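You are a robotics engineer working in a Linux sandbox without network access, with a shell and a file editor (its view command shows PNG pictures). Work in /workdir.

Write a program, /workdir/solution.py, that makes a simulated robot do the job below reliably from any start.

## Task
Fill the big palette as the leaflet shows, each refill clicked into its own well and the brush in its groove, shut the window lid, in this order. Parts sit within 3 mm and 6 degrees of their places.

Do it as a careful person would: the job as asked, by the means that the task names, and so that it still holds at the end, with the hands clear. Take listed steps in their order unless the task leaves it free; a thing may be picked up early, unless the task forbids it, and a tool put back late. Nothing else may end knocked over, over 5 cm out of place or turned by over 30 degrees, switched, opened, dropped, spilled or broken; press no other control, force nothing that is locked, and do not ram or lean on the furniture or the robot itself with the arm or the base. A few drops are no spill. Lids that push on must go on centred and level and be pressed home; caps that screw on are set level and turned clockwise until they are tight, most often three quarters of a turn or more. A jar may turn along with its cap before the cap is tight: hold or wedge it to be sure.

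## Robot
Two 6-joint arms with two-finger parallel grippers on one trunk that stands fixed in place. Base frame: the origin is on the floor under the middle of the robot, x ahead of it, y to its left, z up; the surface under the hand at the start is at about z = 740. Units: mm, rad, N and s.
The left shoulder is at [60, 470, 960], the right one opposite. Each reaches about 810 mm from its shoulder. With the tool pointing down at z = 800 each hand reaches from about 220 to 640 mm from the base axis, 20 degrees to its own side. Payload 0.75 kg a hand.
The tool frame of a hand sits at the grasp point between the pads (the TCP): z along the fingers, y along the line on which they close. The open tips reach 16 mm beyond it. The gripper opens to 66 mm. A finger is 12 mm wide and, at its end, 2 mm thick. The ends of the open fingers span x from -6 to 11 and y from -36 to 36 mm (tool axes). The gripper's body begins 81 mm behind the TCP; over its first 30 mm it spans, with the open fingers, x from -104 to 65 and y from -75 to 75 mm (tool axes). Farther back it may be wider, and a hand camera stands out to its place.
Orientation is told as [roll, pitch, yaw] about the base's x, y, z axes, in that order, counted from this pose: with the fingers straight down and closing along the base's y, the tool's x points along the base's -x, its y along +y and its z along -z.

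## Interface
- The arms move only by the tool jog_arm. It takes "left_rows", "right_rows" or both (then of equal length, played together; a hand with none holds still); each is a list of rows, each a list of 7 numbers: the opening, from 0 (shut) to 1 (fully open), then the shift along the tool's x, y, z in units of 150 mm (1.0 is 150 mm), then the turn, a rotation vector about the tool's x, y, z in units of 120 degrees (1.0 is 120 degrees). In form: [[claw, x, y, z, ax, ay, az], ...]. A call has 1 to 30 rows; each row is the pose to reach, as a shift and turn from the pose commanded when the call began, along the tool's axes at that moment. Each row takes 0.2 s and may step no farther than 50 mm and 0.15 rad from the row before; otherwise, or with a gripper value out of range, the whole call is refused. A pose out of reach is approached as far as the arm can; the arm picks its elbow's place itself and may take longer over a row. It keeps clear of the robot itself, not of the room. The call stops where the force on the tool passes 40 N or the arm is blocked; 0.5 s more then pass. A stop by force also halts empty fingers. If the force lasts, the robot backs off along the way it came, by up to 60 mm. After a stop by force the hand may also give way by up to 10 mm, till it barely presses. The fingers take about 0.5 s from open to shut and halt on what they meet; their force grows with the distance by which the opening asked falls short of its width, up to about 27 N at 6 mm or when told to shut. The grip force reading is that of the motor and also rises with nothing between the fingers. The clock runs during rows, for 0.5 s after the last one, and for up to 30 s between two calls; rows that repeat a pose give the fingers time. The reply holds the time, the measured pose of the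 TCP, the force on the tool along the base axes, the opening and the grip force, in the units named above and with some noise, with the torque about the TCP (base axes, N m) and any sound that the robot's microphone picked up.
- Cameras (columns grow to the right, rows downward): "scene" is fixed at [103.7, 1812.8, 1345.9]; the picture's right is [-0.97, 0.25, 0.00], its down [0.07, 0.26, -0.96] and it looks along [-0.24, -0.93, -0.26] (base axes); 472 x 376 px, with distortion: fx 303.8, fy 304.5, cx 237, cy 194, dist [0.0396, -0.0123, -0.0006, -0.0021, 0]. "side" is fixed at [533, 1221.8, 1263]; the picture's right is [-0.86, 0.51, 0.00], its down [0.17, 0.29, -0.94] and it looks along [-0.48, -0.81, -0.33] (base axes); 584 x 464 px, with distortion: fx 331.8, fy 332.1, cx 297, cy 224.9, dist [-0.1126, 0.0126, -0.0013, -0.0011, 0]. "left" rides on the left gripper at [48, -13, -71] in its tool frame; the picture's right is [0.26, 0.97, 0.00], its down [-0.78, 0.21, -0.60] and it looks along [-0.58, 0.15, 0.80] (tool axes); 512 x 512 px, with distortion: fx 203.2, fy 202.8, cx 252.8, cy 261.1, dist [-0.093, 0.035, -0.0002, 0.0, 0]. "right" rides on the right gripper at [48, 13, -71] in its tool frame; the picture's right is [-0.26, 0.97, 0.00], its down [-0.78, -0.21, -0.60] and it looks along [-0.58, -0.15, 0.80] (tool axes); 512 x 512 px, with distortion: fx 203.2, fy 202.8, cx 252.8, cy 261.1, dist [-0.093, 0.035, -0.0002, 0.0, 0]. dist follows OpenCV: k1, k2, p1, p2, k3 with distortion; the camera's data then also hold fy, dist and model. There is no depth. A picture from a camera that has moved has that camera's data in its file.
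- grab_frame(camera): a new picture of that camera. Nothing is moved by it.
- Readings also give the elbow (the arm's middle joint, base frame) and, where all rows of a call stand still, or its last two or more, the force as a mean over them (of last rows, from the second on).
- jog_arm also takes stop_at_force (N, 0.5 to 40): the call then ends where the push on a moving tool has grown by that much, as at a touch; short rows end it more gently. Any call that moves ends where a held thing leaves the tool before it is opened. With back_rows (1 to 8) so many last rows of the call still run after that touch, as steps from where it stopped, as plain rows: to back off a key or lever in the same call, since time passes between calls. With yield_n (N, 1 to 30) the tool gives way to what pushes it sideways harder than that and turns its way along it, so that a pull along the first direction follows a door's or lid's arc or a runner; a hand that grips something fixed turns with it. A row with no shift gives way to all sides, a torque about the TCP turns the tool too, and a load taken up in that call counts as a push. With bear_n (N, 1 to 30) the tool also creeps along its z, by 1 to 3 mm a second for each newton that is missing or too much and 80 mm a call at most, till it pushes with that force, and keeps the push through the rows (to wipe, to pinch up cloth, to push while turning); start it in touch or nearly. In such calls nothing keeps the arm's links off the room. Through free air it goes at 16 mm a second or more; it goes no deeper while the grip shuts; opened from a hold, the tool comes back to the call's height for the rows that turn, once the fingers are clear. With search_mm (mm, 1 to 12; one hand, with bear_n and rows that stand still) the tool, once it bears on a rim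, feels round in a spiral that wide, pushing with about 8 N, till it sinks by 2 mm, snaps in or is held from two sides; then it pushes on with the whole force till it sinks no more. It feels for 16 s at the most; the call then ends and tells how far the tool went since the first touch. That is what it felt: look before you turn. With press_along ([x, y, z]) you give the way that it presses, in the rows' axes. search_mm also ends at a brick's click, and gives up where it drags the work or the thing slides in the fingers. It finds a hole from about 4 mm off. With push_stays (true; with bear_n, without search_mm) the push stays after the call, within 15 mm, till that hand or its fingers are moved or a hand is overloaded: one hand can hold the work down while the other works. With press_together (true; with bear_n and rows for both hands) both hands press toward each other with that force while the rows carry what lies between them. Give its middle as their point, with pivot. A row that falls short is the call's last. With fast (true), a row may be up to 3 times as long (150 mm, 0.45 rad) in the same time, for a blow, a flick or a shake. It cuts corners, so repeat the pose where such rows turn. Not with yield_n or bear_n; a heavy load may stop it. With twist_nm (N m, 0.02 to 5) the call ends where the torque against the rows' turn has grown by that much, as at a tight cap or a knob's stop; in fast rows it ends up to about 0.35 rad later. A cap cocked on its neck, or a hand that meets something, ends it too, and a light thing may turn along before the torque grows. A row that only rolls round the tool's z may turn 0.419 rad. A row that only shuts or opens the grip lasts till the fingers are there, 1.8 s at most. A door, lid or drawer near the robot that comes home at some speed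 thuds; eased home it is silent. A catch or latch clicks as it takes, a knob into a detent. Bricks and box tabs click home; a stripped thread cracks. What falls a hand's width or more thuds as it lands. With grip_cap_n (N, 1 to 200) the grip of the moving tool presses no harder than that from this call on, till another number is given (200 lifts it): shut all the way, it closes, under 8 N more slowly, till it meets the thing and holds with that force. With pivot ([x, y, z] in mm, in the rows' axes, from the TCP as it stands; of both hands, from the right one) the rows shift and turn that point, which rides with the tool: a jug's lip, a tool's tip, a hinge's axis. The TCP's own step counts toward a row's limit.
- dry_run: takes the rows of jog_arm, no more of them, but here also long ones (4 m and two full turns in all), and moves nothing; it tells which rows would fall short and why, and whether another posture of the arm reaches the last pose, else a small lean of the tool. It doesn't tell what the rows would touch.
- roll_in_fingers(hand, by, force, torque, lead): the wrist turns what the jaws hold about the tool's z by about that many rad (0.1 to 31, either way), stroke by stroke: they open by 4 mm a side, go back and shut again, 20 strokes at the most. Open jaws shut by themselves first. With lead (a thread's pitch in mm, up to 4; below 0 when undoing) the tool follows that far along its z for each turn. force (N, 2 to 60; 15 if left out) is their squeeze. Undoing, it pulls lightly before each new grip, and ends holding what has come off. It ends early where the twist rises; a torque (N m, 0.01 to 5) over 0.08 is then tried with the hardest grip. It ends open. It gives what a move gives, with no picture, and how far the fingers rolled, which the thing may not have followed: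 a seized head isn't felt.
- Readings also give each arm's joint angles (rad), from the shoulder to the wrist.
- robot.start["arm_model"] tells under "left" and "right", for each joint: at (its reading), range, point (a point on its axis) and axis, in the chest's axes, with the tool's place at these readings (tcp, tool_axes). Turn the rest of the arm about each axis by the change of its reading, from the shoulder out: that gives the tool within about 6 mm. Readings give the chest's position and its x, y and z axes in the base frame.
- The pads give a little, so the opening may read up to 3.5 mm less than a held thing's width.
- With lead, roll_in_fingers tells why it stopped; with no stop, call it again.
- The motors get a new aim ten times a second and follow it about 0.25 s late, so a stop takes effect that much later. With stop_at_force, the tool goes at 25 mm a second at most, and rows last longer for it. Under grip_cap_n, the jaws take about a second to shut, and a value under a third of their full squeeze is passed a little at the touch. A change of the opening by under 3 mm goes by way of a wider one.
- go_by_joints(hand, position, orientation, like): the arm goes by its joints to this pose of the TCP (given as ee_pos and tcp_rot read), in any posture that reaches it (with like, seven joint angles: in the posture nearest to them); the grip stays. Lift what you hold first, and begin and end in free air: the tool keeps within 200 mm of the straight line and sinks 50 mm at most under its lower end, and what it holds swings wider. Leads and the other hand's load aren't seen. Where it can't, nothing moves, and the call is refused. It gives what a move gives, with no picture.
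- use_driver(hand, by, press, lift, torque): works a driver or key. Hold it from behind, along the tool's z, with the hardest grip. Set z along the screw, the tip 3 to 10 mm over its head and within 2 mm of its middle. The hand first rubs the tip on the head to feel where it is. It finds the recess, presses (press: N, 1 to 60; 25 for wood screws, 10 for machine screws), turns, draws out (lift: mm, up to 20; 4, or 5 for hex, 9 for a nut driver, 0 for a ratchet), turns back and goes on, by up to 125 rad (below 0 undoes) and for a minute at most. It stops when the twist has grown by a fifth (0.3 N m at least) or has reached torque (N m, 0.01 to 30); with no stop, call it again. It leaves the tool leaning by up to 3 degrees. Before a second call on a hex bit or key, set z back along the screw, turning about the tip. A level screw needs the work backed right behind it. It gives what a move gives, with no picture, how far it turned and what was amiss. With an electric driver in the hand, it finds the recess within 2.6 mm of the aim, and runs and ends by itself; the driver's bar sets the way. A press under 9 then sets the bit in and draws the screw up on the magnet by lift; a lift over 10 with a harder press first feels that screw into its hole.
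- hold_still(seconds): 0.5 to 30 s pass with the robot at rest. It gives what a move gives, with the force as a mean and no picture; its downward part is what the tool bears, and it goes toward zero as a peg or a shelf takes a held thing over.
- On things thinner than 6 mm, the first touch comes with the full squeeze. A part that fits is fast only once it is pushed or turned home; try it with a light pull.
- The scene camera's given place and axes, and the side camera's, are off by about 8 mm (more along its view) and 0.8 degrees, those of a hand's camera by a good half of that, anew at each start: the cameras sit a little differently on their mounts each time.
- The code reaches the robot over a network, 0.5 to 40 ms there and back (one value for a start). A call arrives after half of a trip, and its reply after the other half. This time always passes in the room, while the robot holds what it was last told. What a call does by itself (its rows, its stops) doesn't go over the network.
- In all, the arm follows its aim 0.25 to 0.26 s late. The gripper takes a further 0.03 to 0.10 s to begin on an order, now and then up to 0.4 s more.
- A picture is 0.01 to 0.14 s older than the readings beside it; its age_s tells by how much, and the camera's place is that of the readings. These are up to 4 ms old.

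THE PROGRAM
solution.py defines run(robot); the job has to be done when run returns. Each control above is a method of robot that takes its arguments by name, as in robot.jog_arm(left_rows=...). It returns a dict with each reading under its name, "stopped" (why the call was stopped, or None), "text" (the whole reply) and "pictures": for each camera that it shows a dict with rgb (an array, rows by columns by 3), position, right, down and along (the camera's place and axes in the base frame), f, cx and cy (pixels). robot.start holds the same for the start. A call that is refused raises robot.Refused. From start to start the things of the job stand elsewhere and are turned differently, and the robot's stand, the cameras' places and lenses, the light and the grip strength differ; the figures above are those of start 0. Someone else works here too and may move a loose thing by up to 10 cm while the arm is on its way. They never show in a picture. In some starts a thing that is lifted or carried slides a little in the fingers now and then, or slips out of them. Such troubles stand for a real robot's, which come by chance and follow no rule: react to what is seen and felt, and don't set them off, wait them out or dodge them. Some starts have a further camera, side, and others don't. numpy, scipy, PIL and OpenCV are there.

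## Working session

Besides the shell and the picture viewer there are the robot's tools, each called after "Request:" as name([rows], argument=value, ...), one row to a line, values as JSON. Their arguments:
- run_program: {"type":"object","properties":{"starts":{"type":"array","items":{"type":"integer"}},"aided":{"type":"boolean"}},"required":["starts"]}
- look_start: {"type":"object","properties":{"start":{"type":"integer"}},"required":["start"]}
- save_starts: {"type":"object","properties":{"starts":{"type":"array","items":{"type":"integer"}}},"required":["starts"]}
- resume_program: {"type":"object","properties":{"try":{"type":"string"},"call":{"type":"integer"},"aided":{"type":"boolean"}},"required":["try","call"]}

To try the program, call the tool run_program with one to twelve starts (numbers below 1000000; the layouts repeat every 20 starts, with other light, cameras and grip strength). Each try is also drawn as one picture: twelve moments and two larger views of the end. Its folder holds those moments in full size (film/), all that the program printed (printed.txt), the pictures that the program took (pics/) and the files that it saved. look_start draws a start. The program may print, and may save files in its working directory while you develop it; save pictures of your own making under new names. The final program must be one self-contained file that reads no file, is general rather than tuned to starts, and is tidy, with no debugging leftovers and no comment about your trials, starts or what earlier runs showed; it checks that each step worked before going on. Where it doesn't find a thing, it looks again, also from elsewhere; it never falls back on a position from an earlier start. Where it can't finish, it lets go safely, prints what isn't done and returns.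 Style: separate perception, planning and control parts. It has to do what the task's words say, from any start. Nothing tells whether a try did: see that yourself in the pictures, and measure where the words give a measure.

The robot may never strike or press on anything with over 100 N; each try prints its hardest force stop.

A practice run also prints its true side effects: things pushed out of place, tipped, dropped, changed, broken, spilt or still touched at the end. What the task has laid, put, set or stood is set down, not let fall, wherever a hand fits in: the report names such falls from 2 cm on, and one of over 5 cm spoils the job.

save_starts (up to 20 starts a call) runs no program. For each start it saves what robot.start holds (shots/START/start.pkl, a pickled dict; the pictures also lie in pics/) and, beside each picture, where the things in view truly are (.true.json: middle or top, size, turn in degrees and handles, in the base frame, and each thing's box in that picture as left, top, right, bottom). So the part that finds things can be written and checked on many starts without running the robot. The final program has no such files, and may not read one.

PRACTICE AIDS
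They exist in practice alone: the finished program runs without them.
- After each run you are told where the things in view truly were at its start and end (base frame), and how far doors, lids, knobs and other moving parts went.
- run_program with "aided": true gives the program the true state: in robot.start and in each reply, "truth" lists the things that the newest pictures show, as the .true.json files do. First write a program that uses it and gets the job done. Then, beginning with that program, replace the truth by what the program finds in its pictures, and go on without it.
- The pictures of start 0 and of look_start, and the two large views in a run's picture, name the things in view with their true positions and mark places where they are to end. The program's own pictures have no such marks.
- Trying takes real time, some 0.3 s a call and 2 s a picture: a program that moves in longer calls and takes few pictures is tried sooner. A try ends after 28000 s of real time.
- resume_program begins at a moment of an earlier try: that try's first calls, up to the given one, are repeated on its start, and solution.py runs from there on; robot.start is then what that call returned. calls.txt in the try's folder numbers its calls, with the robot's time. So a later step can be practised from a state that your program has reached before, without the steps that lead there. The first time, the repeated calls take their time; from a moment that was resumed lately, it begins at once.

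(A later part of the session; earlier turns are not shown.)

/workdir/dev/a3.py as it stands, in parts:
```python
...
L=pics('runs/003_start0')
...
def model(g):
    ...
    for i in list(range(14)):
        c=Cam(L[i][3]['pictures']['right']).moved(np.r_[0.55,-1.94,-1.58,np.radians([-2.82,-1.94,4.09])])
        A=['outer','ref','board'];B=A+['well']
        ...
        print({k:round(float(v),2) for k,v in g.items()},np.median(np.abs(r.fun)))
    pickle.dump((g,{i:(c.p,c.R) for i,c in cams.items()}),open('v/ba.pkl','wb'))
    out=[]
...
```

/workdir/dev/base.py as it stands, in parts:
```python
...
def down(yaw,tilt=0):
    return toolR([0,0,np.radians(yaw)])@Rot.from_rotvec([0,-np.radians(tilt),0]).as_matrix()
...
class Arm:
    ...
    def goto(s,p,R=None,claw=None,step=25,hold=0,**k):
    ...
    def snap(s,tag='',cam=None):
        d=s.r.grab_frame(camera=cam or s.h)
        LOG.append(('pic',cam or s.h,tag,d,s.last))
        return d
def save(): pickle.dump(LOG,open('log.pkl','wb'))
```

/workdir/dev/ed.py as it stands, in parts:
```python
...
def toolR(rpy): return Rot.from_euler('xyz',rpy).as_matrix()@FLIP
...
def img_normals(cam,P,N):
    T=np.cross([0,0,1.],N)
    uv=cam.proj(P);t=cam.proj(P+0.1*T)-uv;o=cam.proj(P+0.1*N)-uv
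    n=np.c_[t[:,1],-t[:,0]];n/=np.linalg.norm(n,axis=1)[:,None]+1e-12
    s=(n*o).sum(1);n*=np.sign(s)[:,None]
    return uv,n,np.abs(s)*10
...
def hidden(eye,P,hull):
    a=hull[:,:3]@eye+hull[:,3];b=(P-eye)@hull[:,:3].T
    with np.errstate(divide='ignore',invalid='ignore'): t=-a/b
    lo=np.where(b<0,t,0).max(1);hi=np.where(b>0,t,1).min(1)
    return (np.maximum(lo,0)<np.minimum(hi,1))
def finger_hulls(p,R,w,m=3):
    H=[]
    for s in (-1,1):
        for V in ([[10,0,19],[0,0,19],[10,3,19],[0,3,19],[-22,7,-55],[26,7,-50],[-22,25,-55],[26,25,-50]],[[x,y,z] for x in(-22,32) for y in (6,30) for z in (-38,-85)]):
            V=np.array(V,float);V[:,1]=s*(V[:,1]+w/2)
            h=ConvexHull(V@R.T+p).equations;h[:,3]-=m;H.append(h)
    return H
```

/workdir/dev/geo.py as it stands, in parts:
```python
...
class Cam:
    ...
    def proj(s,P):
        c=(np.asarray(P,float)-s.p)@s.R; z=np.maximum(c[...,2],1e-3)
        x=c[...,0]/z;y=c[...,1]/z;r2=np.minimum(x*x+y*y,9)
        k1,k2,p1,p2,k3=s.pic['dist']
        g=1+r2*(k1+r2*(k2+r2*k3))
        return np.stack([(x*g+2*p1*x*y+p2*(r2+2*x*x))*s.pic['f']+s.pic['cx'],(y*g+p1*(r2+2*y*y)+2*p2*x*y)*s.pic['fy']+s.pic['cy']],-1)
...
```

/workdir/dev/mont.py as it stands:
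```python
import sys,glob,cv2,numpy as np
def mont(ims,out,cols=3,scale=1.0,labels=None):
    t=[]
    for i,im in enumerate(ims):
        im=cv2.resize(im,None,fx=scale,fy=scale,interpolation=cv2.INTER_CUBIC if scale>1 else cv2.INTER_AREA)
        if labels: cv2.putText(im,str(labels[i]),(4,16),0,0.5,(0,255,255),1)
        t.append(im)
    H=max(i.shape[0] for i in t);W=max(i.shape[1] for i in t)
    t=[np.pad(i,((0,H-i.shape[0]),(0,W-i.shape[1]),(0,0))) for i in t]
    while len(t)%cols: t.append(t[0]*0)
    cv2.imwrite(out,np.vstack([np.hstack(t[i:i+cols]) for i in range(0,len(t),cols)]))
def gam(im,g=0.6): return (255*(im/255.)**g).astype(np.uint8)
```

View /workdir/v/a.png

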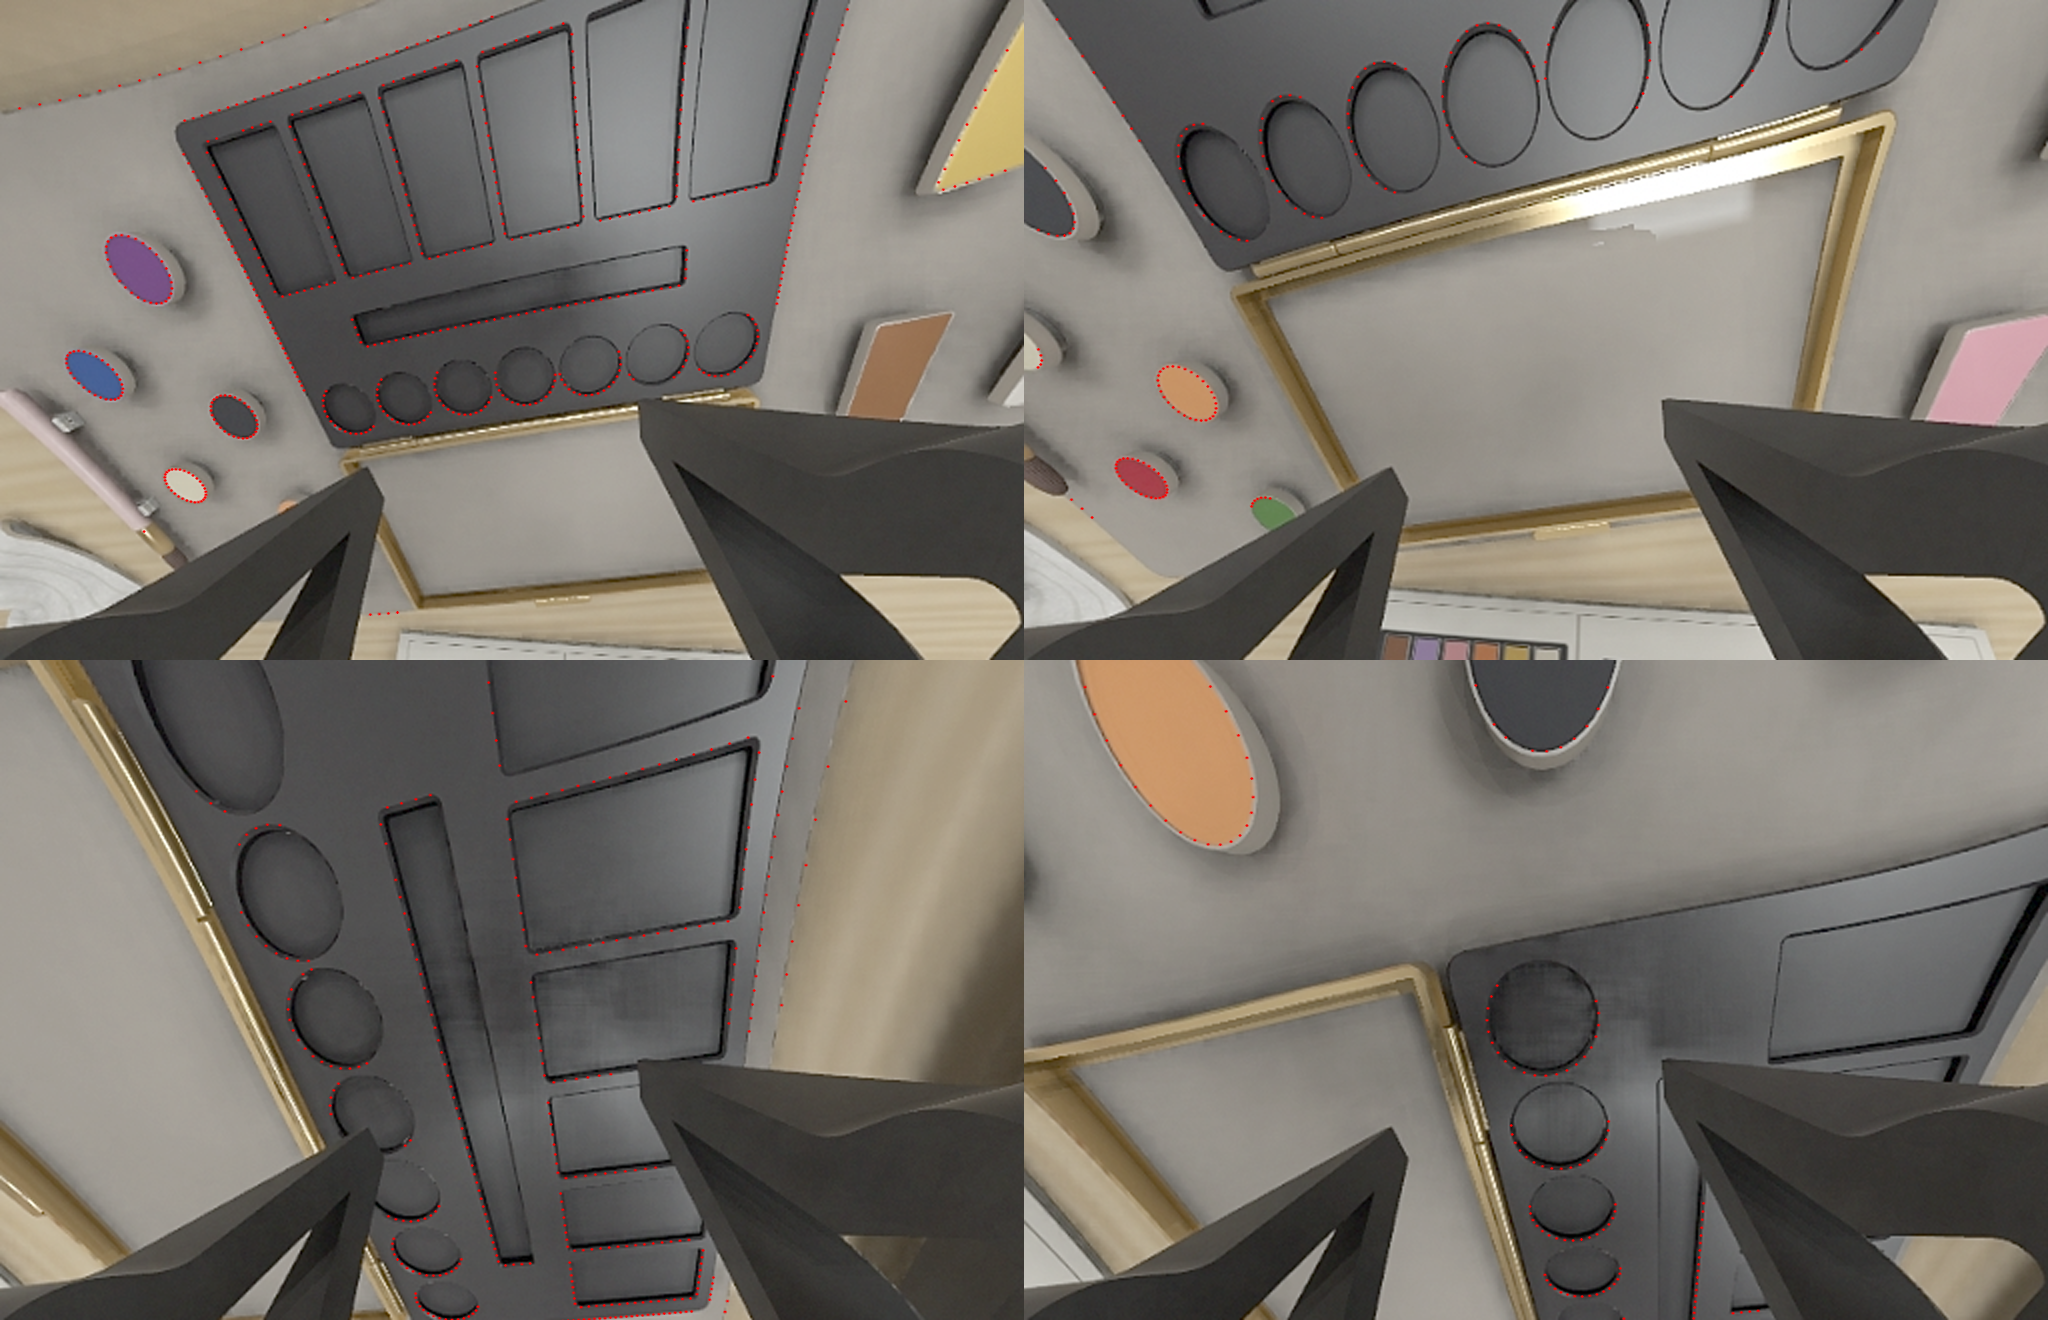

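```bash
cd /workdir; cat > dev/a4.py <<'EOF'
import sys;sys.path.insert(0,'dev')
from a3 import *
g,C=pickle.load(open('v/ba.pkl','rb'));g['x1']=372.5
kind,P,N=model(g)
rows={}
for i,(p,R) in C.items():
    if i not in (1,2,4,6,7,8): continue
    c=Cam(L[i][3]['pictures']['right'],p,R)
    gray=cv2.cvtColor(c.pic['rgb'],cv2.COLOR_RGB2GRAY).astype(np.float32)
    s=np.arange(-6,3,0.05)
    Q=P[:,None]+s[None,:,None]*N[:,None]
    uv=c.proj(Q).astype(np.float32);pr=cv2.remap(gray,uv[...,0],uv[...,1],cv2.INTER_CUBIC)
    u,n,sc=img_normals(c,P,N)
    st=L[i][4];c0=Cam(c.pic);D=c.R@c0.R.T
    ok=(kind=='well')&(u>10).all(1)&(u<500).all(1)&(sc>1.3)&(P[:,0]<300)
    for hh in finger_hulls(c.p+D@(np.array(st['right_ee_pos'])-c0.p),D@toolR(st['right_tcp_rot']),66): ok&=~hidden(c.p,P,hh)
    t=((P-c.p)*N).sum(1)/(c.p[2]-P[:,2])
    for j in np.flatnonzero(ok): rows.setdefault(int(np.round(t[j]*10)),[]).append(pr[j]/pr[j][-20:].mean())
ks=range(min(rows),max(rows)+1)
im=np.vstack([np.tile(np.mean(rows[k],0) if k in rows else s*0,(30,1)) for k in ks])
im=cv2.cvtColor(cv2.resize(np.clip(im*200,0,255).astype(np.uint8),None,fx=5,fy=1),cv2.COLOR_GRAY2BGR)
for x in range(-6,3): cv2.line(im,((x+6)*100,0),((x+6)*100,im.shape[0]),(0,0,255) if x==0 else (0,160,0))
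for j,k in enumerate(ks): cv2.putText(im,str(k/10),(0,30*j+20),0,0.5,(0,255,255))
cv2.imwrite('v/a.png',im)
EOF
python3 dev/a4.py
```

```text
(no output)
```

View /workdir/v/a.png

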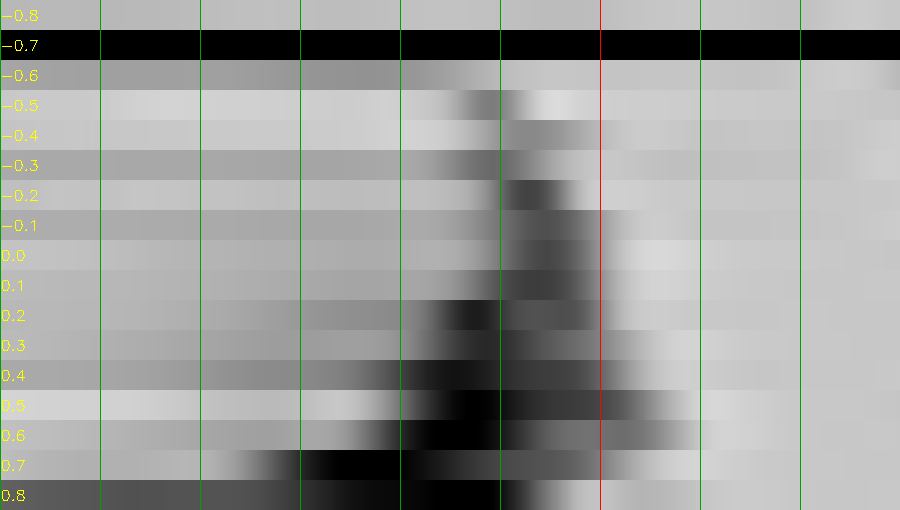

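```bash
cd /workdir; cat > dev/kin.py <<'EOF'
import numpy as np
from scipy.spatial.transform import Rotation as Rot
FLIP=np.diag([-1.,1,-1])
def toolR(rpy): return Rot.from_euler('xyz',rpy).as_matrix()@FLIP
def rotm(v):
    a=np.sqrt(v@v)
    if a<1e-12: return np.eye(3)
    x,y,z=v/a;K=np.array([[0,-z,y],[z,0,-x],[-y,x,0]])
    return np.eye(3)+np.sin(a)*K+(1-np.cos(a))*K@K
def rotv(R): return Rot.from_matrix(R).as_rotvec()
class Kin:
    def __init__(s,start,h):
        m=start['arm_model'][h];s.J=[0,1,3,4,5,6]
        s.q0=np.array(m['at'])[s.J];s.pt=np.array(m['point'])[s.J]+[0,0,960];s.ax=np.array(m['axis'])[s.J];s.ax/=np.linalg.norm(s.ax,axis=1)[:,None]
        s.tcp=np.array(m['tcp'])+[0,0,960];u,_,vt=np.linalg.svd(np.array(m['tool_axes']).T);s.R0=u@vt
    def fk(s,q,full=False):
        R=np.eye(3);t=np.zeros(3);A=[];P=[]
        for i in range(6):
            A.append(R@s.ax[i]);P.append(R@s.pt[i]+t)
            Ri=rotm(s.ax[i]*(q[i]-s.q0[i]));t=t+R@(s.pt[i]-Ri@s.pt[i]);R=R@Ri
        p=R@s.tcp+t;A=np.array(A);P=np.array(P)
        J=np.vstack([np.cross(A,p-P).T,A.T])
        return (p,R@s.R0,J,A,P) if full else (p,R@s.R0,J)
    def ik(s,p,R,q):
        q=np.array(q,float)
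        for _ in range(30):
            pp,RR,J=s.fk(q);e=np.r_[p-pp,rotv(R@RR.T)]
            d=np.linalg.solve(J,e);q+=d*min(1,.3/np.abs(d).max()) if np.abs(d).max()>0 else 0
            if np.abs(d).max()<1e-7:break
        return q
EOF
cat > dev/a5.py <<'EOF'
import sys;sys.path.insert(0,'dev')
from kin import *
import pickle
np.set_printoptions(precision=1, suppress=True, linewidth=200)
st=pickle.load(open('shots/0/start.pkl','rb'))
K={h:Kin(st,h) for h in('left','right')}
prev={h:K[h].q0 for h in K}
for l in pickle.load(open('runs/003_start0/log.pkl','rb')):
    if l[0]!='jog':continue
    h=l[1];d=l[4];k=K[h];q=np.array(d[h+'_joint angles'])[k.J]
    p,R,J=k.fk(q)
    qm=k.ik(np.array(d[h+'_ee_pos']),toolR(d[h+'_tcp_rot']),q);qc=k.ik(l[5],l[6],q)
    print(h[0],'fkerr',p-d[h+'_ee_pos'],'q-qc',(q-qc)*1e3,'moved',np.round((q-prev[h])*1e3).astype(int));prev[h]=q
EOF
python3 dev/a5.py
```

```text
l fkerr [-0.1  0.3 -0.4] q-qc [ 2.8  1.7  0.2  5.7 -3.9  3. ] moved [ -214  -585  1022     3  -463 -1781]
r fkerr [0.3 0.3 0.4] q-qc [-5.2 -4.7 -7.  -5.7  5.6 -4. ] moved [ 342  130  281   -7 -436  345]
r fkerr [0.2 0.5 0. ] q-qc [ -2.2   6.2 -10.6  -7.7  12.4  -3.2] moved [ 206  369 -505   -2  150  204]
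r fkerr [-0.1  0.3  0.5] q-qc [ -6.   -1.8  -8.5 -10.8   5.4   0.2] moved [  49   15  145   -3 -173   56]
r fkerr [ 0.4 -0.1  0.1] q-qc [ -2.2  -1.3   1.8 -17.5  -4.    2.9] moved [-136  112 -307  331  480 -195]
r fkerr [-0.3  0.6 -0. ] q-qc [ 3.5 -0.4 -1.9 -0.6 12.2  0.5] moved [ -59  133 -211 -321 -192   -9]
r fkerr [ 0.  -0.2 -0.4] q-qc [ -2.6  21.4 -11.5 -15.5   6.9  15.8] moved [  153  -353   670   -16  -310 -1396]
r fkerr [ 0.  -0.6 -0.5] q-qc [ -6.4  -2.2   3.4 -13.5   7.6   3. ] moved [  42  161 -122    2  -47   33]
r fkerr [-0.1 -0.2  0.1] q-qc [  0.8  25.8 -17.6 -13.4   7.6  14. ] moved [ -58 -117  297    0 -173  -54]
r fkerr [-0.3 -0.2  0.3] q-qc [ -1.4  -5.9   7.7 -11.3  -0.9   9.9] moved [-122   66 -161    2   80 -124]
r fkerr [ 0.1 -0.6 -0.2] q-qc [-3.5 -2.6  5.3 -8.3  0.3  4.8] moved [-166  215 -487    3  274 -169]
r fkerr [-0.4  0.3 -0.3] q-qc [  1.   24.1 -16.8  -6.2   3.8   5.1] moved [ -57 -377  730    2 -345  -61]
r fkerr [ 0.5 -0.3  0.4] q-qc [  5.9  11.  -11.5  -2.5   6.2  -6.9] moved [-208 -121  193    5  -77 1345]
r fkerr [ 0.  -0.2 -0.1] q-qc [ 3.4 -8.9 -7.8  1.1  0.9  7.2] moved [   -2     6     9     2   -37 -1555]
r fkerr [-0.4 -0.2 -0.2] q-qc [-8.3 10.2  8.6 -1.2 -3.7 -4. ] moved [  65 -163 -138   -2  332   65]
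r fkerr [ 0.1  0.  -0.1] q-qc [-8.3  9.2  6.6 -1.2 -2.7 -4. ] moved [ 0 -1 -2  0  1  0]
r fkerr [0.1 0.2 0.3] q-qc [-8.3  9.2  3.6 -1.2 -0.7 -4. ] moved [ 0  0 -3  0  2  0]
r fkerr [-0.1  0.  -0. ] q-qc [-8.3  9.2  3.6 -1.2 -0.7 -4. ] moved [0 0 0 0 0 0]
r fkerr [-0.1 -0.1 -0.5] q-qc [-8.3  9.2  3.6 -1.2 -0.7 -4. ] moved [0 0 0 0 0 0]
r fkerr [ 0.1 -0.1 -0. ] q-qc [-8.3  7.2  3.6 -1.2 -2.7 -4. ] moved [ 0 -2  0  0 -2  0]
l fkerr [-0.   0.2  0.1] q-qc [ -4.8 -16.7   9.8   3.7   4.7  -7.7] moved [ 150  452 -290   -2 -162  147]
l fkerr [-0.5 -0.2 -0.1] q-qc [  7.3 -16.6  11.    3.8   4.5   2.3] moved [ -64  172 -108    0  -63  -66]
l fkerr [-0.6 -0.   0.1] q-qc [ -7.2 -13.4  11.9  -1.5  -2.7 -11. ] moved [ 269   49 -164   -5  112  270]
l fkerr [-0.2 -0.3  0. ] q-qc [ 0.5 -5.7  2.4 -8.1  6.8  5.2] moved [-189   -5 -208  316 -107 -324]
r fkerr [-0.2 -0.4 -0.4] q-qc [-7.3  4.1 -2.4 -4.4  2.2 -6.9] moved [ 267  236 -326   -3   86  263]
r fkerr [-0.4  0.5 -0.1] q-qc [-1.8  5.2 -4.5 -5.6  7.2 -3.7] moved [   5    1   -2    0    5 1573]
r fkerr [-0.  -0.1 -0.1] q-qc [-1.8  5.2 -6.5 -9.6  9.2 -0.7] moved [ 0  0 -2 -4  2  3]
```

```bash
cd /workdir; cat > dev/e2.py <<'EOF'
def run(robot):
    R=Arm(robot,'right');L=Arm(robot,'left')
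    d=L.goto([300,250,950],down(-90))
    R.goto([300,-110,900],down(0));R.goto([300,-110,830],down(90))
    k=Kin(robot.start,'right')
    q0=k.ik(R.cp,R.cR,np.array(R.last['right_joint angles'])[k.J])
    seq=list(range(0,40,4))+list(range(40,-40,-4))+list(range(-40,20,4))+[20]*6+list(range(20,-10,-2))+[-10]*4
    seq+=[10,10,-10,-10,15,15,-15,-15,20,20,-20,-20,30,30,-30,-30,0,0]
    for i,a in enumerate(seq):
        p,Rr,_=k.fk(q0+a*1e-3*np.array([1,-1,1,1,1,1]))
        R.goto(p,Rr,step=50)
        if i<48 and i%2==0: R.snap('tri')
    save()
EOF
cat dev/base.py dev/kin.py dev/e2.py > solution.py
```

```text
(no output)
```

Request:
run_program(starts=[0])

```text
start 0: the program ran to its end; ended at 77 s after 115 calls; force stops 0; side effects: none; picture: runs/004_start0/film.png
truly, at the start (base frame, mm): pink eye brush middle [375.0, -330.0, 761.0], turned 0.0 degrees; pearl highlighter refill middle [375.0, 172.0, 759.0], turned -90.0 degrees; gold highlighter refill middle [285.0, 105.0, 759.0], turned -90.0 degrees; copper highlighter refill middle [465.0, 172.0, 759.0], turned -90.0 degrees; rose highlighter refill middle [465.0, 105.0, 759.0], turned -90.0 degrees; lilac highlighter refill middle [285.0, 172.0, 759.0], turned -90.0 degrees; bronze highlighter refill middle [375.0, 105.0, 759.0], turned -90.0 degrees; ivory eyeshadow refill middle [375.0, -272.0, 759.0], turned 90.0 degrees; peach eyeshadow refill middle [409.0, -212.0, 759.0], turned 90.0 degrees; cherry eyeshadow refill middle [443.0, -272.0, 759.0], turned 90.0 degrees; plum eyeshadow refill middle [273.0, -212.0, 759.0], turned 90.0 degrees; navy eyeshadow refill middle [307.0, -272.0, 759.0], turned 90.0 degrees; moss eyeshadow refill middle [477.0, -212.0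, 759.0], turned 90.0 degrees; charcoal eyeshadow refill middle [341.0, -212.0, 759.0], turned 90.0 degrees; window lid middle [445.0, -60.0, 750.0], turned to 180.0 degrees (shut 0.0, open 180.0); big refill palette middle [307.0, -60.0, 754.0], turned -90.0 degrees
truly, at the end (base frame, mm): pink eye brush middle [375.0, -330.0, 761.0], turned 0.0 degrees; pearl highlighter refill middle [375.0, 172.0, 759.0], turned -90.0 degrees; gold highlighter refill middle [285.0, 105.0, 759.0], turned -90.0 degrees; copper highlighter refill middle [465.0, 172.0, 759.0], turned -90.0 degrees; rose highlighter refill middle [465.0, 105.0, 759.0], turned -90.0 degrees; lilac highlighter refill middle [285.0, 172.0, 759.0], turned -90.0 degrees; bronze highlighter refill middle [375.0, 105.0, 759.0], turned -90.0 degrees; ivory eyeshadow refill middle [375.0, -272.0, 759.0], turned 90.0 degrees; peach eyeshadow refill middle [409.0, -212.0, 759.0], turned 90.0 degrees; cherry eyeshadow refill middle [443.0, -272.0, 759.0], turned 90.0 degrees; plum eyeshadow refill middle [273.0, -212.0, 759.0], turned 90.0 degrees; moss eyeshadow refill middle [477.0, -212.0, 759.0], turned 90.0 degrees; charcoal eyeshadow refill middle [341.0, -212.0, 759.0], turned 90.0 degrees; window lid middle [445.0, -60.0, 750.0], turned to 180.0 degrees (shut 0.0, open 180.0); big refill palette middle [307.0, -60.0, 754.0], turned -90.0 degrees; beige work board middle [375.0, -60.0, 750.0], turned -90.0 degrees
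truly, parts that move: window lid turns from 0 (shut) to 180 (open) degrees: 180 at the start, 180 to 180 on the way, 180 at the end
None []
right t 62.8 cmd [ 307.41 -109.69  828.13] err [ 0.19 -1.11  0.47] [-0.49 -0.21 -0.21] F [-6.0, -6.5, 1.6] w 66.2 0.0 None []
right t 63.5 cmd [ 307.41 -109.69  828.13] err [ 0.19 -1.11  0.27] [-0.49 -0.21 -0.21] F [-4.3, -6.8, 1.2] w 66.2 0.0 None []
right t 64.3 cmd [ 292.59 -110.42  831.88] err [ 5.41 -1.28 -5.38] [-0.87 -0.42  0.11] F [5.4, 7.4, -3.9] w 66.2 0.1 None []
right t 65.0 cmd [ 292.59 -110.42  831.88] err [ 5.11 -1.38 -5.38] [-0.98 -0.41  0.11] F [5.5, 7.1, -3.8] w 66.2 0.0 None []
right t 65.8 cmd [ 307.41 -109.69  828.13] err [-1.01 -2.01 -1.43] [-0.61 -0.1  -0.21] F [-3.3, -5.3, 0.7] w 66.2 0.0 None []
right t 66.5 cmd [ 307.41 -109.69  828.13] err [-0.71 -2.01 -1.33] [-0.49 -0.1  -0.21] F [-4.5, -4.8, 1.1] w 66.2 0.0 None []
right t 67.3 cmd [ 288.89 -110.67  832.82] err [ 3.41 -1.43 -6.82] [-1.03 -0.48  0.22] F [5.8, 7.4, -4.8] w 66.2 0.0 None []
right t 68.0 cmd [ 288.89 -110.67  832.82] err [ 2.41 -2.43 -6.52] [-1.26 -0.25  0.1 ] F [3.5, 5.7, -5.4] w 66.2 0.1 None []
right t 68.8 cmd [ 311.12 -109.57  827.2 ] err [-0.82 -2.03 -0.6 ] [-0.59  0.03 -0.2 ] F [-4.3, -6.8, 1.7] w 66.2 0.0 None []
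right t 69.5 cmd [ 311.12 -109.57  827.2 ] err [ 0.18 -1.93 -0.6 ] [-0.48 -0.14 -0.09] F [-3.8, -3.7, 0.7] w 66.2 0.1 None []
right t 70.2 cmd [ 285.2  -110.95  833.76] err [ 2.2  -1.25 -8.06] [-0.97 -0.43  0.26] F [5.6, 7.8, -4.7] w 66.2 0.2 None []
right t 71.0 cmd [ 285.2  -110.95  833.76] err [ 1.7  -1.45 -8.06] [-0.91 -0.31  0.14] F [6.1, 8.3, -3.7] w 66.2 0.1 None []
right t 71.8 cmd [ 314.83 -109.48  826.28] err [-2.83 -2.62 -0.18] [-0.57  0.1  -0.37] F [-5.7, -6.5, 1.1] w 66.2 0.0 None []
right t 72.5 cmd [ 314.83 -109.48  826.28] err [-2.43 -2.02 -0.88] [-0.57  0.04 -0.2 ] F [-5.3, -7.6, 1.8] w 66.2 0.1 None []
right t 73.2 cmd [ 277.81 -111.59  835.65] err [ 2.09 -1.01 -7.25] [-0.89 -0.66  0.29] F [5.8, 7.0, -4.3] w 66.2 0.1 None []
right t 74.0 cmd [ 277.81 -111.59  835.65] err [ 0.09 -1.61 -7.35] [-1.   -0.2   0.05] F [3.7, 5.0, -3.4] w 66.2 0.0 None []
right t 74.7 cmd [ 322.25 -109.38  824.43] err [-1.55 -3.82 -0.23] [-0.8  -0.11 -0.32] F [-5.9, -7.5, 2.1] w 66.2 0.1 None []
right t 75.5 cmd [ 322.25 -109.38  824.43] err [-0.85 -3.32 -0.53] [-0.74 -0.17 -0.09] F [-5.7, -7.1, 3.2] w 66.2 0.1 None []
right t 76.2 cmd [ 300. -110.  830.] err [ 2.7 -3.6 -7.3] [-0.92 -0.29  0.42] F [5.3, 7.4, -4.4] w 66.2 0.0 None []
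right t 77.0 cmd [ 300. -110.  830.] err [ 1.8 -3.8 -7. ] [-0.97 -0.18  0.41] F [5.8, 7.7, -4.0] w 66.2 0.1 None []
```

```bash
cd /workdir; cat > dev/a5.py <<'EOF'
import sys;sys.path.insert(0,'dev')
from kin import *
import pickle
np.set_printoptions(precision=1, suppress=True, linewidth=200,formatter={'float':lambda x:'%6.1f'%x})
st=pickle.load(open('shots/0/start.pkl','rb'))
k=Kin(st,'right');q0=None
for l in pickle.load(open('runs/004_start0/log.pkl','rb'))[2:]:
    if l[0]!='jog':continue
    h=l[1];d=l[4];q=np.array(d[h+'_joint angles'])[k.J]
    qm=k.ik(np.array(d[h+'_ee_pos']),toolR(d[h+'_tcp_rot']),q);qc=k.ik(l[5],l[6],q)
    if q0 is None:q0=qc
    print('%4.0f'%((qc-q0)[0]*1e3),'q',(qm-q0)*1e3,'q-qc',(qm-qc)*1e3)
EOF
python3 dev/a5.py
```

```text
   0 q [  -2.2   -2.2   -5.4  -14.3   -0.1   12.8] q-qc [  -2.2   -2.2   -5.4  -14.3   -0.1   12.8]
  -0 q [  -2.9   -0.5   -5.1  -12.5    4.9    8.0] q-qc [  -2.9   -0.5   -5.1  -12.5    4.9    8.0]
   4 q [  -2.1    0.0   -2.8  -13.1    6.5    9.2] q-qc [  -6.1    4.0   -6.8  -17.1    2.5    5.2]
   8 q [   0.2   -0.9    2.8   -8.7    5.3    9.0] q-qc [  -7.8    7.1   -5.2  -16.7   -2.7    1.0]
  12 q [   5.3   -0.5    7.9   -4.7   11.5   16.8] q-qc [  -6.7   11.5   -4.1  -16.7   -0.5    4.8]
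  16 q [  12.6   -1.2   15.4   -4.7   10.5   24.2] q-qc [  -3.4   14.8   -0.6  -20.7   -5.5    8.2]
  20 q [  13.5   -1.1   15.0    4.6   15.7   22.9] q-qc [  -6.5   18.9   -5.0  -15.4   -4.3    2.9]
  24 q [  18.6   -4.4   19.8    4.9   17.9   27.8] q-qc [  -5.4   19.6   -4.2  -19.1   -6.1    3.8]
  28 q [  20.2   -7.0   21.7   12.2   24.4   31.4] q-qc [  -7.8   21.0   -6.3  -15.8   -3.6    3.4]
  32 q [  28.0  -12.3   25.6   11.3   27.4   39.8] q-qc [  -4.0   19.7   -6.4  -20.7   -4.6    7.8]
  36 q [  29.1  -18.7   33.8   19.6   29.7   38.3] q-qc [  -6.9   17.3   -2.2  -16.4   -6.3    2.3]
  40 q [  34.3  -21.9   35.6   27.5   38.2   44.3] q-qc [  -5.7   18.1   -4.4  -12.5   -1.8    4.3]
  36 q [  36.9  -22.4   35.9   25.5   43.2   46.3] q-qc [   0.9   13.6   -0.1  -10.5    7.2   10.3]
  32 q [  37.3  -22.1   34.8   17.5   41.3   47.0] q-qc [   5.3    9.9    2.8  -14.5    9.3   15.0]
  28 q [  32.7  -22.9   28.7   14.0   37.3   44.2] q-qc [   4.7    5.1    0.7  -14.0    9.3   16.2]
  24 q [  29.7  -23.9   29.9    9.0   18.4   38.6] q-qc [   5.7    0.1    5.9  -15.0   -5.6   14.6]
  20 q [  21.7  -23.5   25.8    9.0   19.9   30.5] q-qc [   1.7   -3.5    5.8  -11.0   -0.1   10.5]
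  16 q [  16.6  -17.0   16.2    7.5   21.2   26.2] q-qc [   0.6   -1.0    0.2   -8.5    5.2   10.2]
  12 q [  14.8  -11.9   10.5   -4.5   20.4   24.2] q-qc [   2.8    0.1   -1.5  -16.5    8.4   12.2]
   8 q [   9.2  -10.6   10.2   -4.1   14.9   18.3] q-qc [   1.2   -2.6    2.2  -12.1    6.9   10.3]
   4 q [   4.6   -5.0    3.6   -2.6   12.0   10.9] q-qc [   0.6   -1.0   -0.4   -6.6    8.0    6.9]
  -0 q [   5.8   -1.3    2.8  -11.8    0.6   12.3] q-qc [   5.8   -1.3    2.8  -11.8    0.6   12.3]
  -4 q [  -0.4    6.3   -8.6  -13.1    6.0    8.9] q-qc [   3.6    2.3   -4.6   -9.1   10.0   12.9]
  -8 q [  -4.9    8.1   -8.5  -19.7   -8.0    1.2] q-qc [   3.1    0.1   -0.5  -11.7   -0.0    9.2]
 -12 q [ -11.3   11.1  -10.5  -20.3   -8.3   -4.8] q-qc [   0.7   -0.9    1.5   -8.3    3.7    7.2]
 -16 q [ -16.3   14.2  -12.3  -26.4  -16.7   -6.2] q-qc [  -0.3   -1.8    3.7  -10.4   -0.7    9.8]
 -20 q [ -20.1   16.7  -17.0  -33.7  -16.3   -8.7] q-qc [  -0.1   -3.3    3.0  -13.7    3.7   11.3]
 -24 q [ -21.6   24.2  -25.7  -38.0  -15.3  -13.9] q-qc [   2.4    0.2   -1.7  -14.0    8.7   10.1]
 -28 q [ -29.0   23.1  -23.7  -36.6  -23.2  -23.8] q-qc [  -1.0   -4.9    4.3   -8.6    4.8    4.2]
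 -32 q [ -30.0   25.7  -26.3  -43.5  -30.9  -23.6] q-qc [   2.0   -6.3    5.7  -11.5    1.1    8.4]
 -36 q [ -36.0   32.9  -32.3  -43.7  -30.1  -29.4] q-qc [   0.0   -3.1    3.7   -7.7    5.9    6.6]
 -40 q [ -39.0   34.3  -33.4  -47.4  -40.2  -31.9] q-qc [   1.0   -5.7    6.6   -7.4   -0.2    8.1]
 -36 q [ -38.4   33.9  -32.5  -49.6  -41.7  -28.0] q-qc [  -2.4   -2.1    3.5  -13.6   -5.7    8.0]
 -32 q [ -38.5   34.7  -33.5  -46.9  -28.9  -28.2] q-qc [  -6.5    2.7   -1.5  -14.9    3.1    3.8]
 -28 q [ -33.4   34.6  -33.9  -44.9  -27.2  -28.3] q-qc [  -5.4    6.6   -5.9  -16.9    0.8   -0.3]
 -24 q [ -28.9   34.8  -30.7  -42.1  -23.4  -16.5] q-qc [  -4.9   10.8   -6.7  -18.1    0.6    7.5]
 -20 q [ -25.2   33.5  -25.4  -35.3  -16.0  -14.9] q-qc [  -5.2   13.5   -5.4  -15.3    4.0    5.1]
 -16 q [ -21.8   34.5  -26.0  -34.7  -13.7  -15.9] q-qc [  -5.8   18.5  -10.0  -18.7    2.3    0.1]
 -12 q [ -18.2   31.5  -18.3  -27.0  -11.3   -7.7] q-qc [  -6.2   19.5   -6.3  -15.0    0.7    4.3]
  -8 q [ -13.0   27.3  -13.6  -27.4   -9.5   -2.3] q-qc [  -5.0   19.3   -5.6  -19.4   -1.5    5.7]
  -4 q [ -11.9   24.9  -11.3  -16.8   -2.3   -3.4] q-qc [  -7.9   20.9   -7.3  -12.8    1.7    0.6]
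  -0 q [  -5.9   21.0   -7.3  -18.4    1.5    2.6] q-qc [  -5.9   21.0   -7.3  -18.4    1.5    2.6]
   4 q [   0.5   15.2   -2.2  -18.3    2.3    8.8] q-qc [  -3.5   19.2   -6.2  -22.3   -1.7    4.8]
   8 q [   3.8   12.6    1.6   -8.2    8.9   13.4] q-qc [  -4.2   20.6   -6.4  -16.2    0.9    5.4]
  12 q [   9.8    8.1    6.8   -9.3    9.9   20.0] q-qc [  -2.2   20.1   -5.2  -21.3   -2.1    8.0]
  16 q [  10.7    5.5   10.3   -0.6   14.7   20.1] q-qc [  -5.3   21.5   -5.7  -16.6   -1.3    4.1]
  20 q [  15.7   -0.2   18.0    0.2   15.5   20.6] q-qc [  -4.3   19.8   -2.0  -19.8   -4.5    0.6]
  20 q [  15.7   -0.4   17.9    0.2   15.8   20.6] q-qc [  -4.3   19.6   -2.1  -19.8   -4.2    0.6]
  20 q [  16.4   -0.8   18.2    0.2   15.9   21.3] q-qc [  -3.6   19.2   -1.8  -19.8   -4.1    1.3]
  20 q [  16.6   -1.1   18.4    0.2   16.0   21.5] q-qc [  -3.4   18.9   -1.6  -19.8   -4.0    1.5]
  20 q [  16.8   -1.2   18.6    0.2   15.9   21.7] q-qc [  -3.2   18.8   -1.4  -19.8   -4.1    1.7]
  20 q [  16.8   -1.4   18.6    0.2   16.2   21.7] q-qc [  -3.2   18.6   -1.4  -19.8   -3.8    1.7]
  20 q [  17.4   -2.4   19.1    0.3   16.6   22.3] q-qc [  -2.6   17.6   -0.9  -19.7   -3.4    2.3]
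  18 q [  17.6   -2.6   19.4    0.3   16.5   22.5] q-qc [  -0.4   15.4    1.4  -17.7   -1.5    4.5]
  16 q [  17.1   -3.2   19.8    1.7   18.7   22.2] q-qc [   1.1   12.8    3.8  -14.3    2.7    6.2]
  14 q [  17.9   -3.3   18.9   -0.3   18.5   24.1] q-qc [   3.9   10.7    4.9  -14.3    4.5   10.1]
  12 q [  13.8   -4.5   16.1   -0.4   16.8   17.0] q-qc [   1.8    7.5    4.1  -12.4    4.8    5.0]
  10 q [  12.0   -2.9   13.1   -0.9   16.7   14.5] q-qc [   2.0    7.1    3.1  -10.9    6.7    4.5]
   8 q [  10.7   -3.8   14.7   -4.1    7.2   12.9] q-qc [   2.7    4.2    6.7  -12.1   -0.8    4.9]
   6 q [   8.6   -3.8   13.3   -4.9    5.8   13.2] q-qc [   2.6    2.2    7.3  -10.9   -0.2    7.2]
   4 q [   6.6   -3.1    8.3   -6.2    8.1   12.0] q-qc [   2.6    0.9    4.3  -10.2    4.1    8.0]
   2 q [   6.0   -2.8    7.5  -12.1    3.2   10.8] q-qc [   4.0   -0.8    5.5  -14.1    1.2    8.8]
  -0 q [   5.7   -3.1    7.6  -13.1    2.8   11.0] q-qc [   5.7   -3.1    7.6  -13.1    2.8   11.0]
  -2 q [   0.1   -0.1    1.5  -13.2    2.3   10.4] q-qc [   2.1   -2.1    3.5  -11.2    4.3   12.4]
  -4 q [  -3.1    3.1   -2.6  -13.2    3.1    7.2] q-qc [   0.9   -0.9    1.4   -9.2    7.1   11.2]
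  -6 q [  -3.8    4.5   -3.8  -20.0   -6.9    4.5] q-qc [   2.2   -1.5    2.2  -14.0   -0.9   10.5]
  -8 q [  -6.6    6.9   -4.8  -19.7   -6.9    2.5] q-qc [   1.4   -1.1    3.2  -11.7    1.1   10.5]
 -10 q [  -7.9    9.2  -10.4  -19.6   -3.6    1.1] q-qc [   2.1   -0.8   -0.4   -9.6    6.4   11.1]
 -10 q [  -8.0    9.5  -11.0  -19.6   -3.3    1.1] q-qc [   2.0   -0.5   -1.0   -9.6    6.7   11.1]
 -10 q [  -8.2    9.7  -11.3  -19.6   -3.2    0.9] q-qc [   1.8   -0.3   -1.3   -9.6    6.8   10.9]
 -10 q [  -8.2   10.1  -11.2  -19.6   -3.7    0.9] q-qc [   1.8    0.1   -1.2   -9.6    6.3   10.9]
  10 q [   4.6    9.9   -3.0   -7.5   11.8   12.7] q-qc [  -5.4   19.9  -13.0  -17.5    1.8    2.7]
  10 q [   5.5   10.1   -3.4   -8.8   13.6   14.4] q-qc [  -4.5   20.1  -13.4  -18.8    3.6    4.4]
 -10 q [  -7.3   11.0   -5.8  -19.0   -7.1    1.5] q-qc [   2.7    1.0    4.2   -9.0    2.9   11.5]
 -10 q [  -8.4   10.3   -5.1  -17.7   -8.9   -0.4] q-qc [   1.6    0.3    4.9   -7.7    1.1    9.6]
  15 q [  14.4    5.4    7.1   -5.4   13.1   22.4] q-qc [  -0.6   20.4   -7.9  -20.4   -1.9    7.4]
  15 q [  14.5    4.1    8.2   -3.8   18.8   23.7] q-qc [  -0.5   19.1   -6.8  -18.8    3.8    8.7]
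 -15 q [ -13.6   15.1  -12.8  -21.7   -8.4   -6.3] q-qc [   1.4    0.1    2.2   -6.7    6.6    8.7]
 -15 q [ -14.7   15.1  -12.7  -23.3  -11.9   -8.4] q-qc [   0.3    0.1    2.3   -8.3    3.1    6.6]
  20 q [  21.3    1.2   15.9    1.4   13.2   27.5] q-qc [   1.3   21.2   -4.1  -18.6   -6.8    7.5]
  20 q [  21.0    0.2   17.7    4.2   12.6   27.6] q-qc [   1.0   20.2   -2.3  -15.8   -7.4    7.6]
 -20 q [ -16.1   15.2  -10.8  -25.4  -15.0   -6.5] q-qc [   3.9   -4.8    9.2   -5.4    5.0   13.5]
 -20 q [ -15.7   18.1  -13.1  -26.4  -16.2   -8.5] q-qc [   4.3   -1.9    6.9   -6.4    3.8   11.5]
  30 q [  33.1  -11.8   27.9    8.4   20.8   40.4] q-qc [   3.1   18.2   -2.1  -21.6   -9.2   10.4]
  30 q [  33.6  -12.6   29.9   15.6   25.4   40.9] q-qc [   3.6   17.4   -0.1  -14.4   -4.6   10.9]
 -30 q [ -27.7   25.3  -20.6  -42.2  -23.9  -15.2] q-qc [   2.3   -4.7    9.4  -12.2    6.1   14.8]
 -30 q [ -28.3   27.2  -22.8  -42.4  -25.2  -19.7] q-qc [   1.7   -2.8    7.2  -12.4    4.8   10.3]
  -0 q [  -3.7   15.5    2.5  -16.1   -7.6   -1.5] q-qc [  -3.7   15.5    2.5  -16.1   -7.6   -1.5]
  -0 q [  -2.8   14.2    3.6  -14.8   -5.4   -1.4] q-qc [  -2.8   14.2    3.6  -14.8   -5.4   -1.4]
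```

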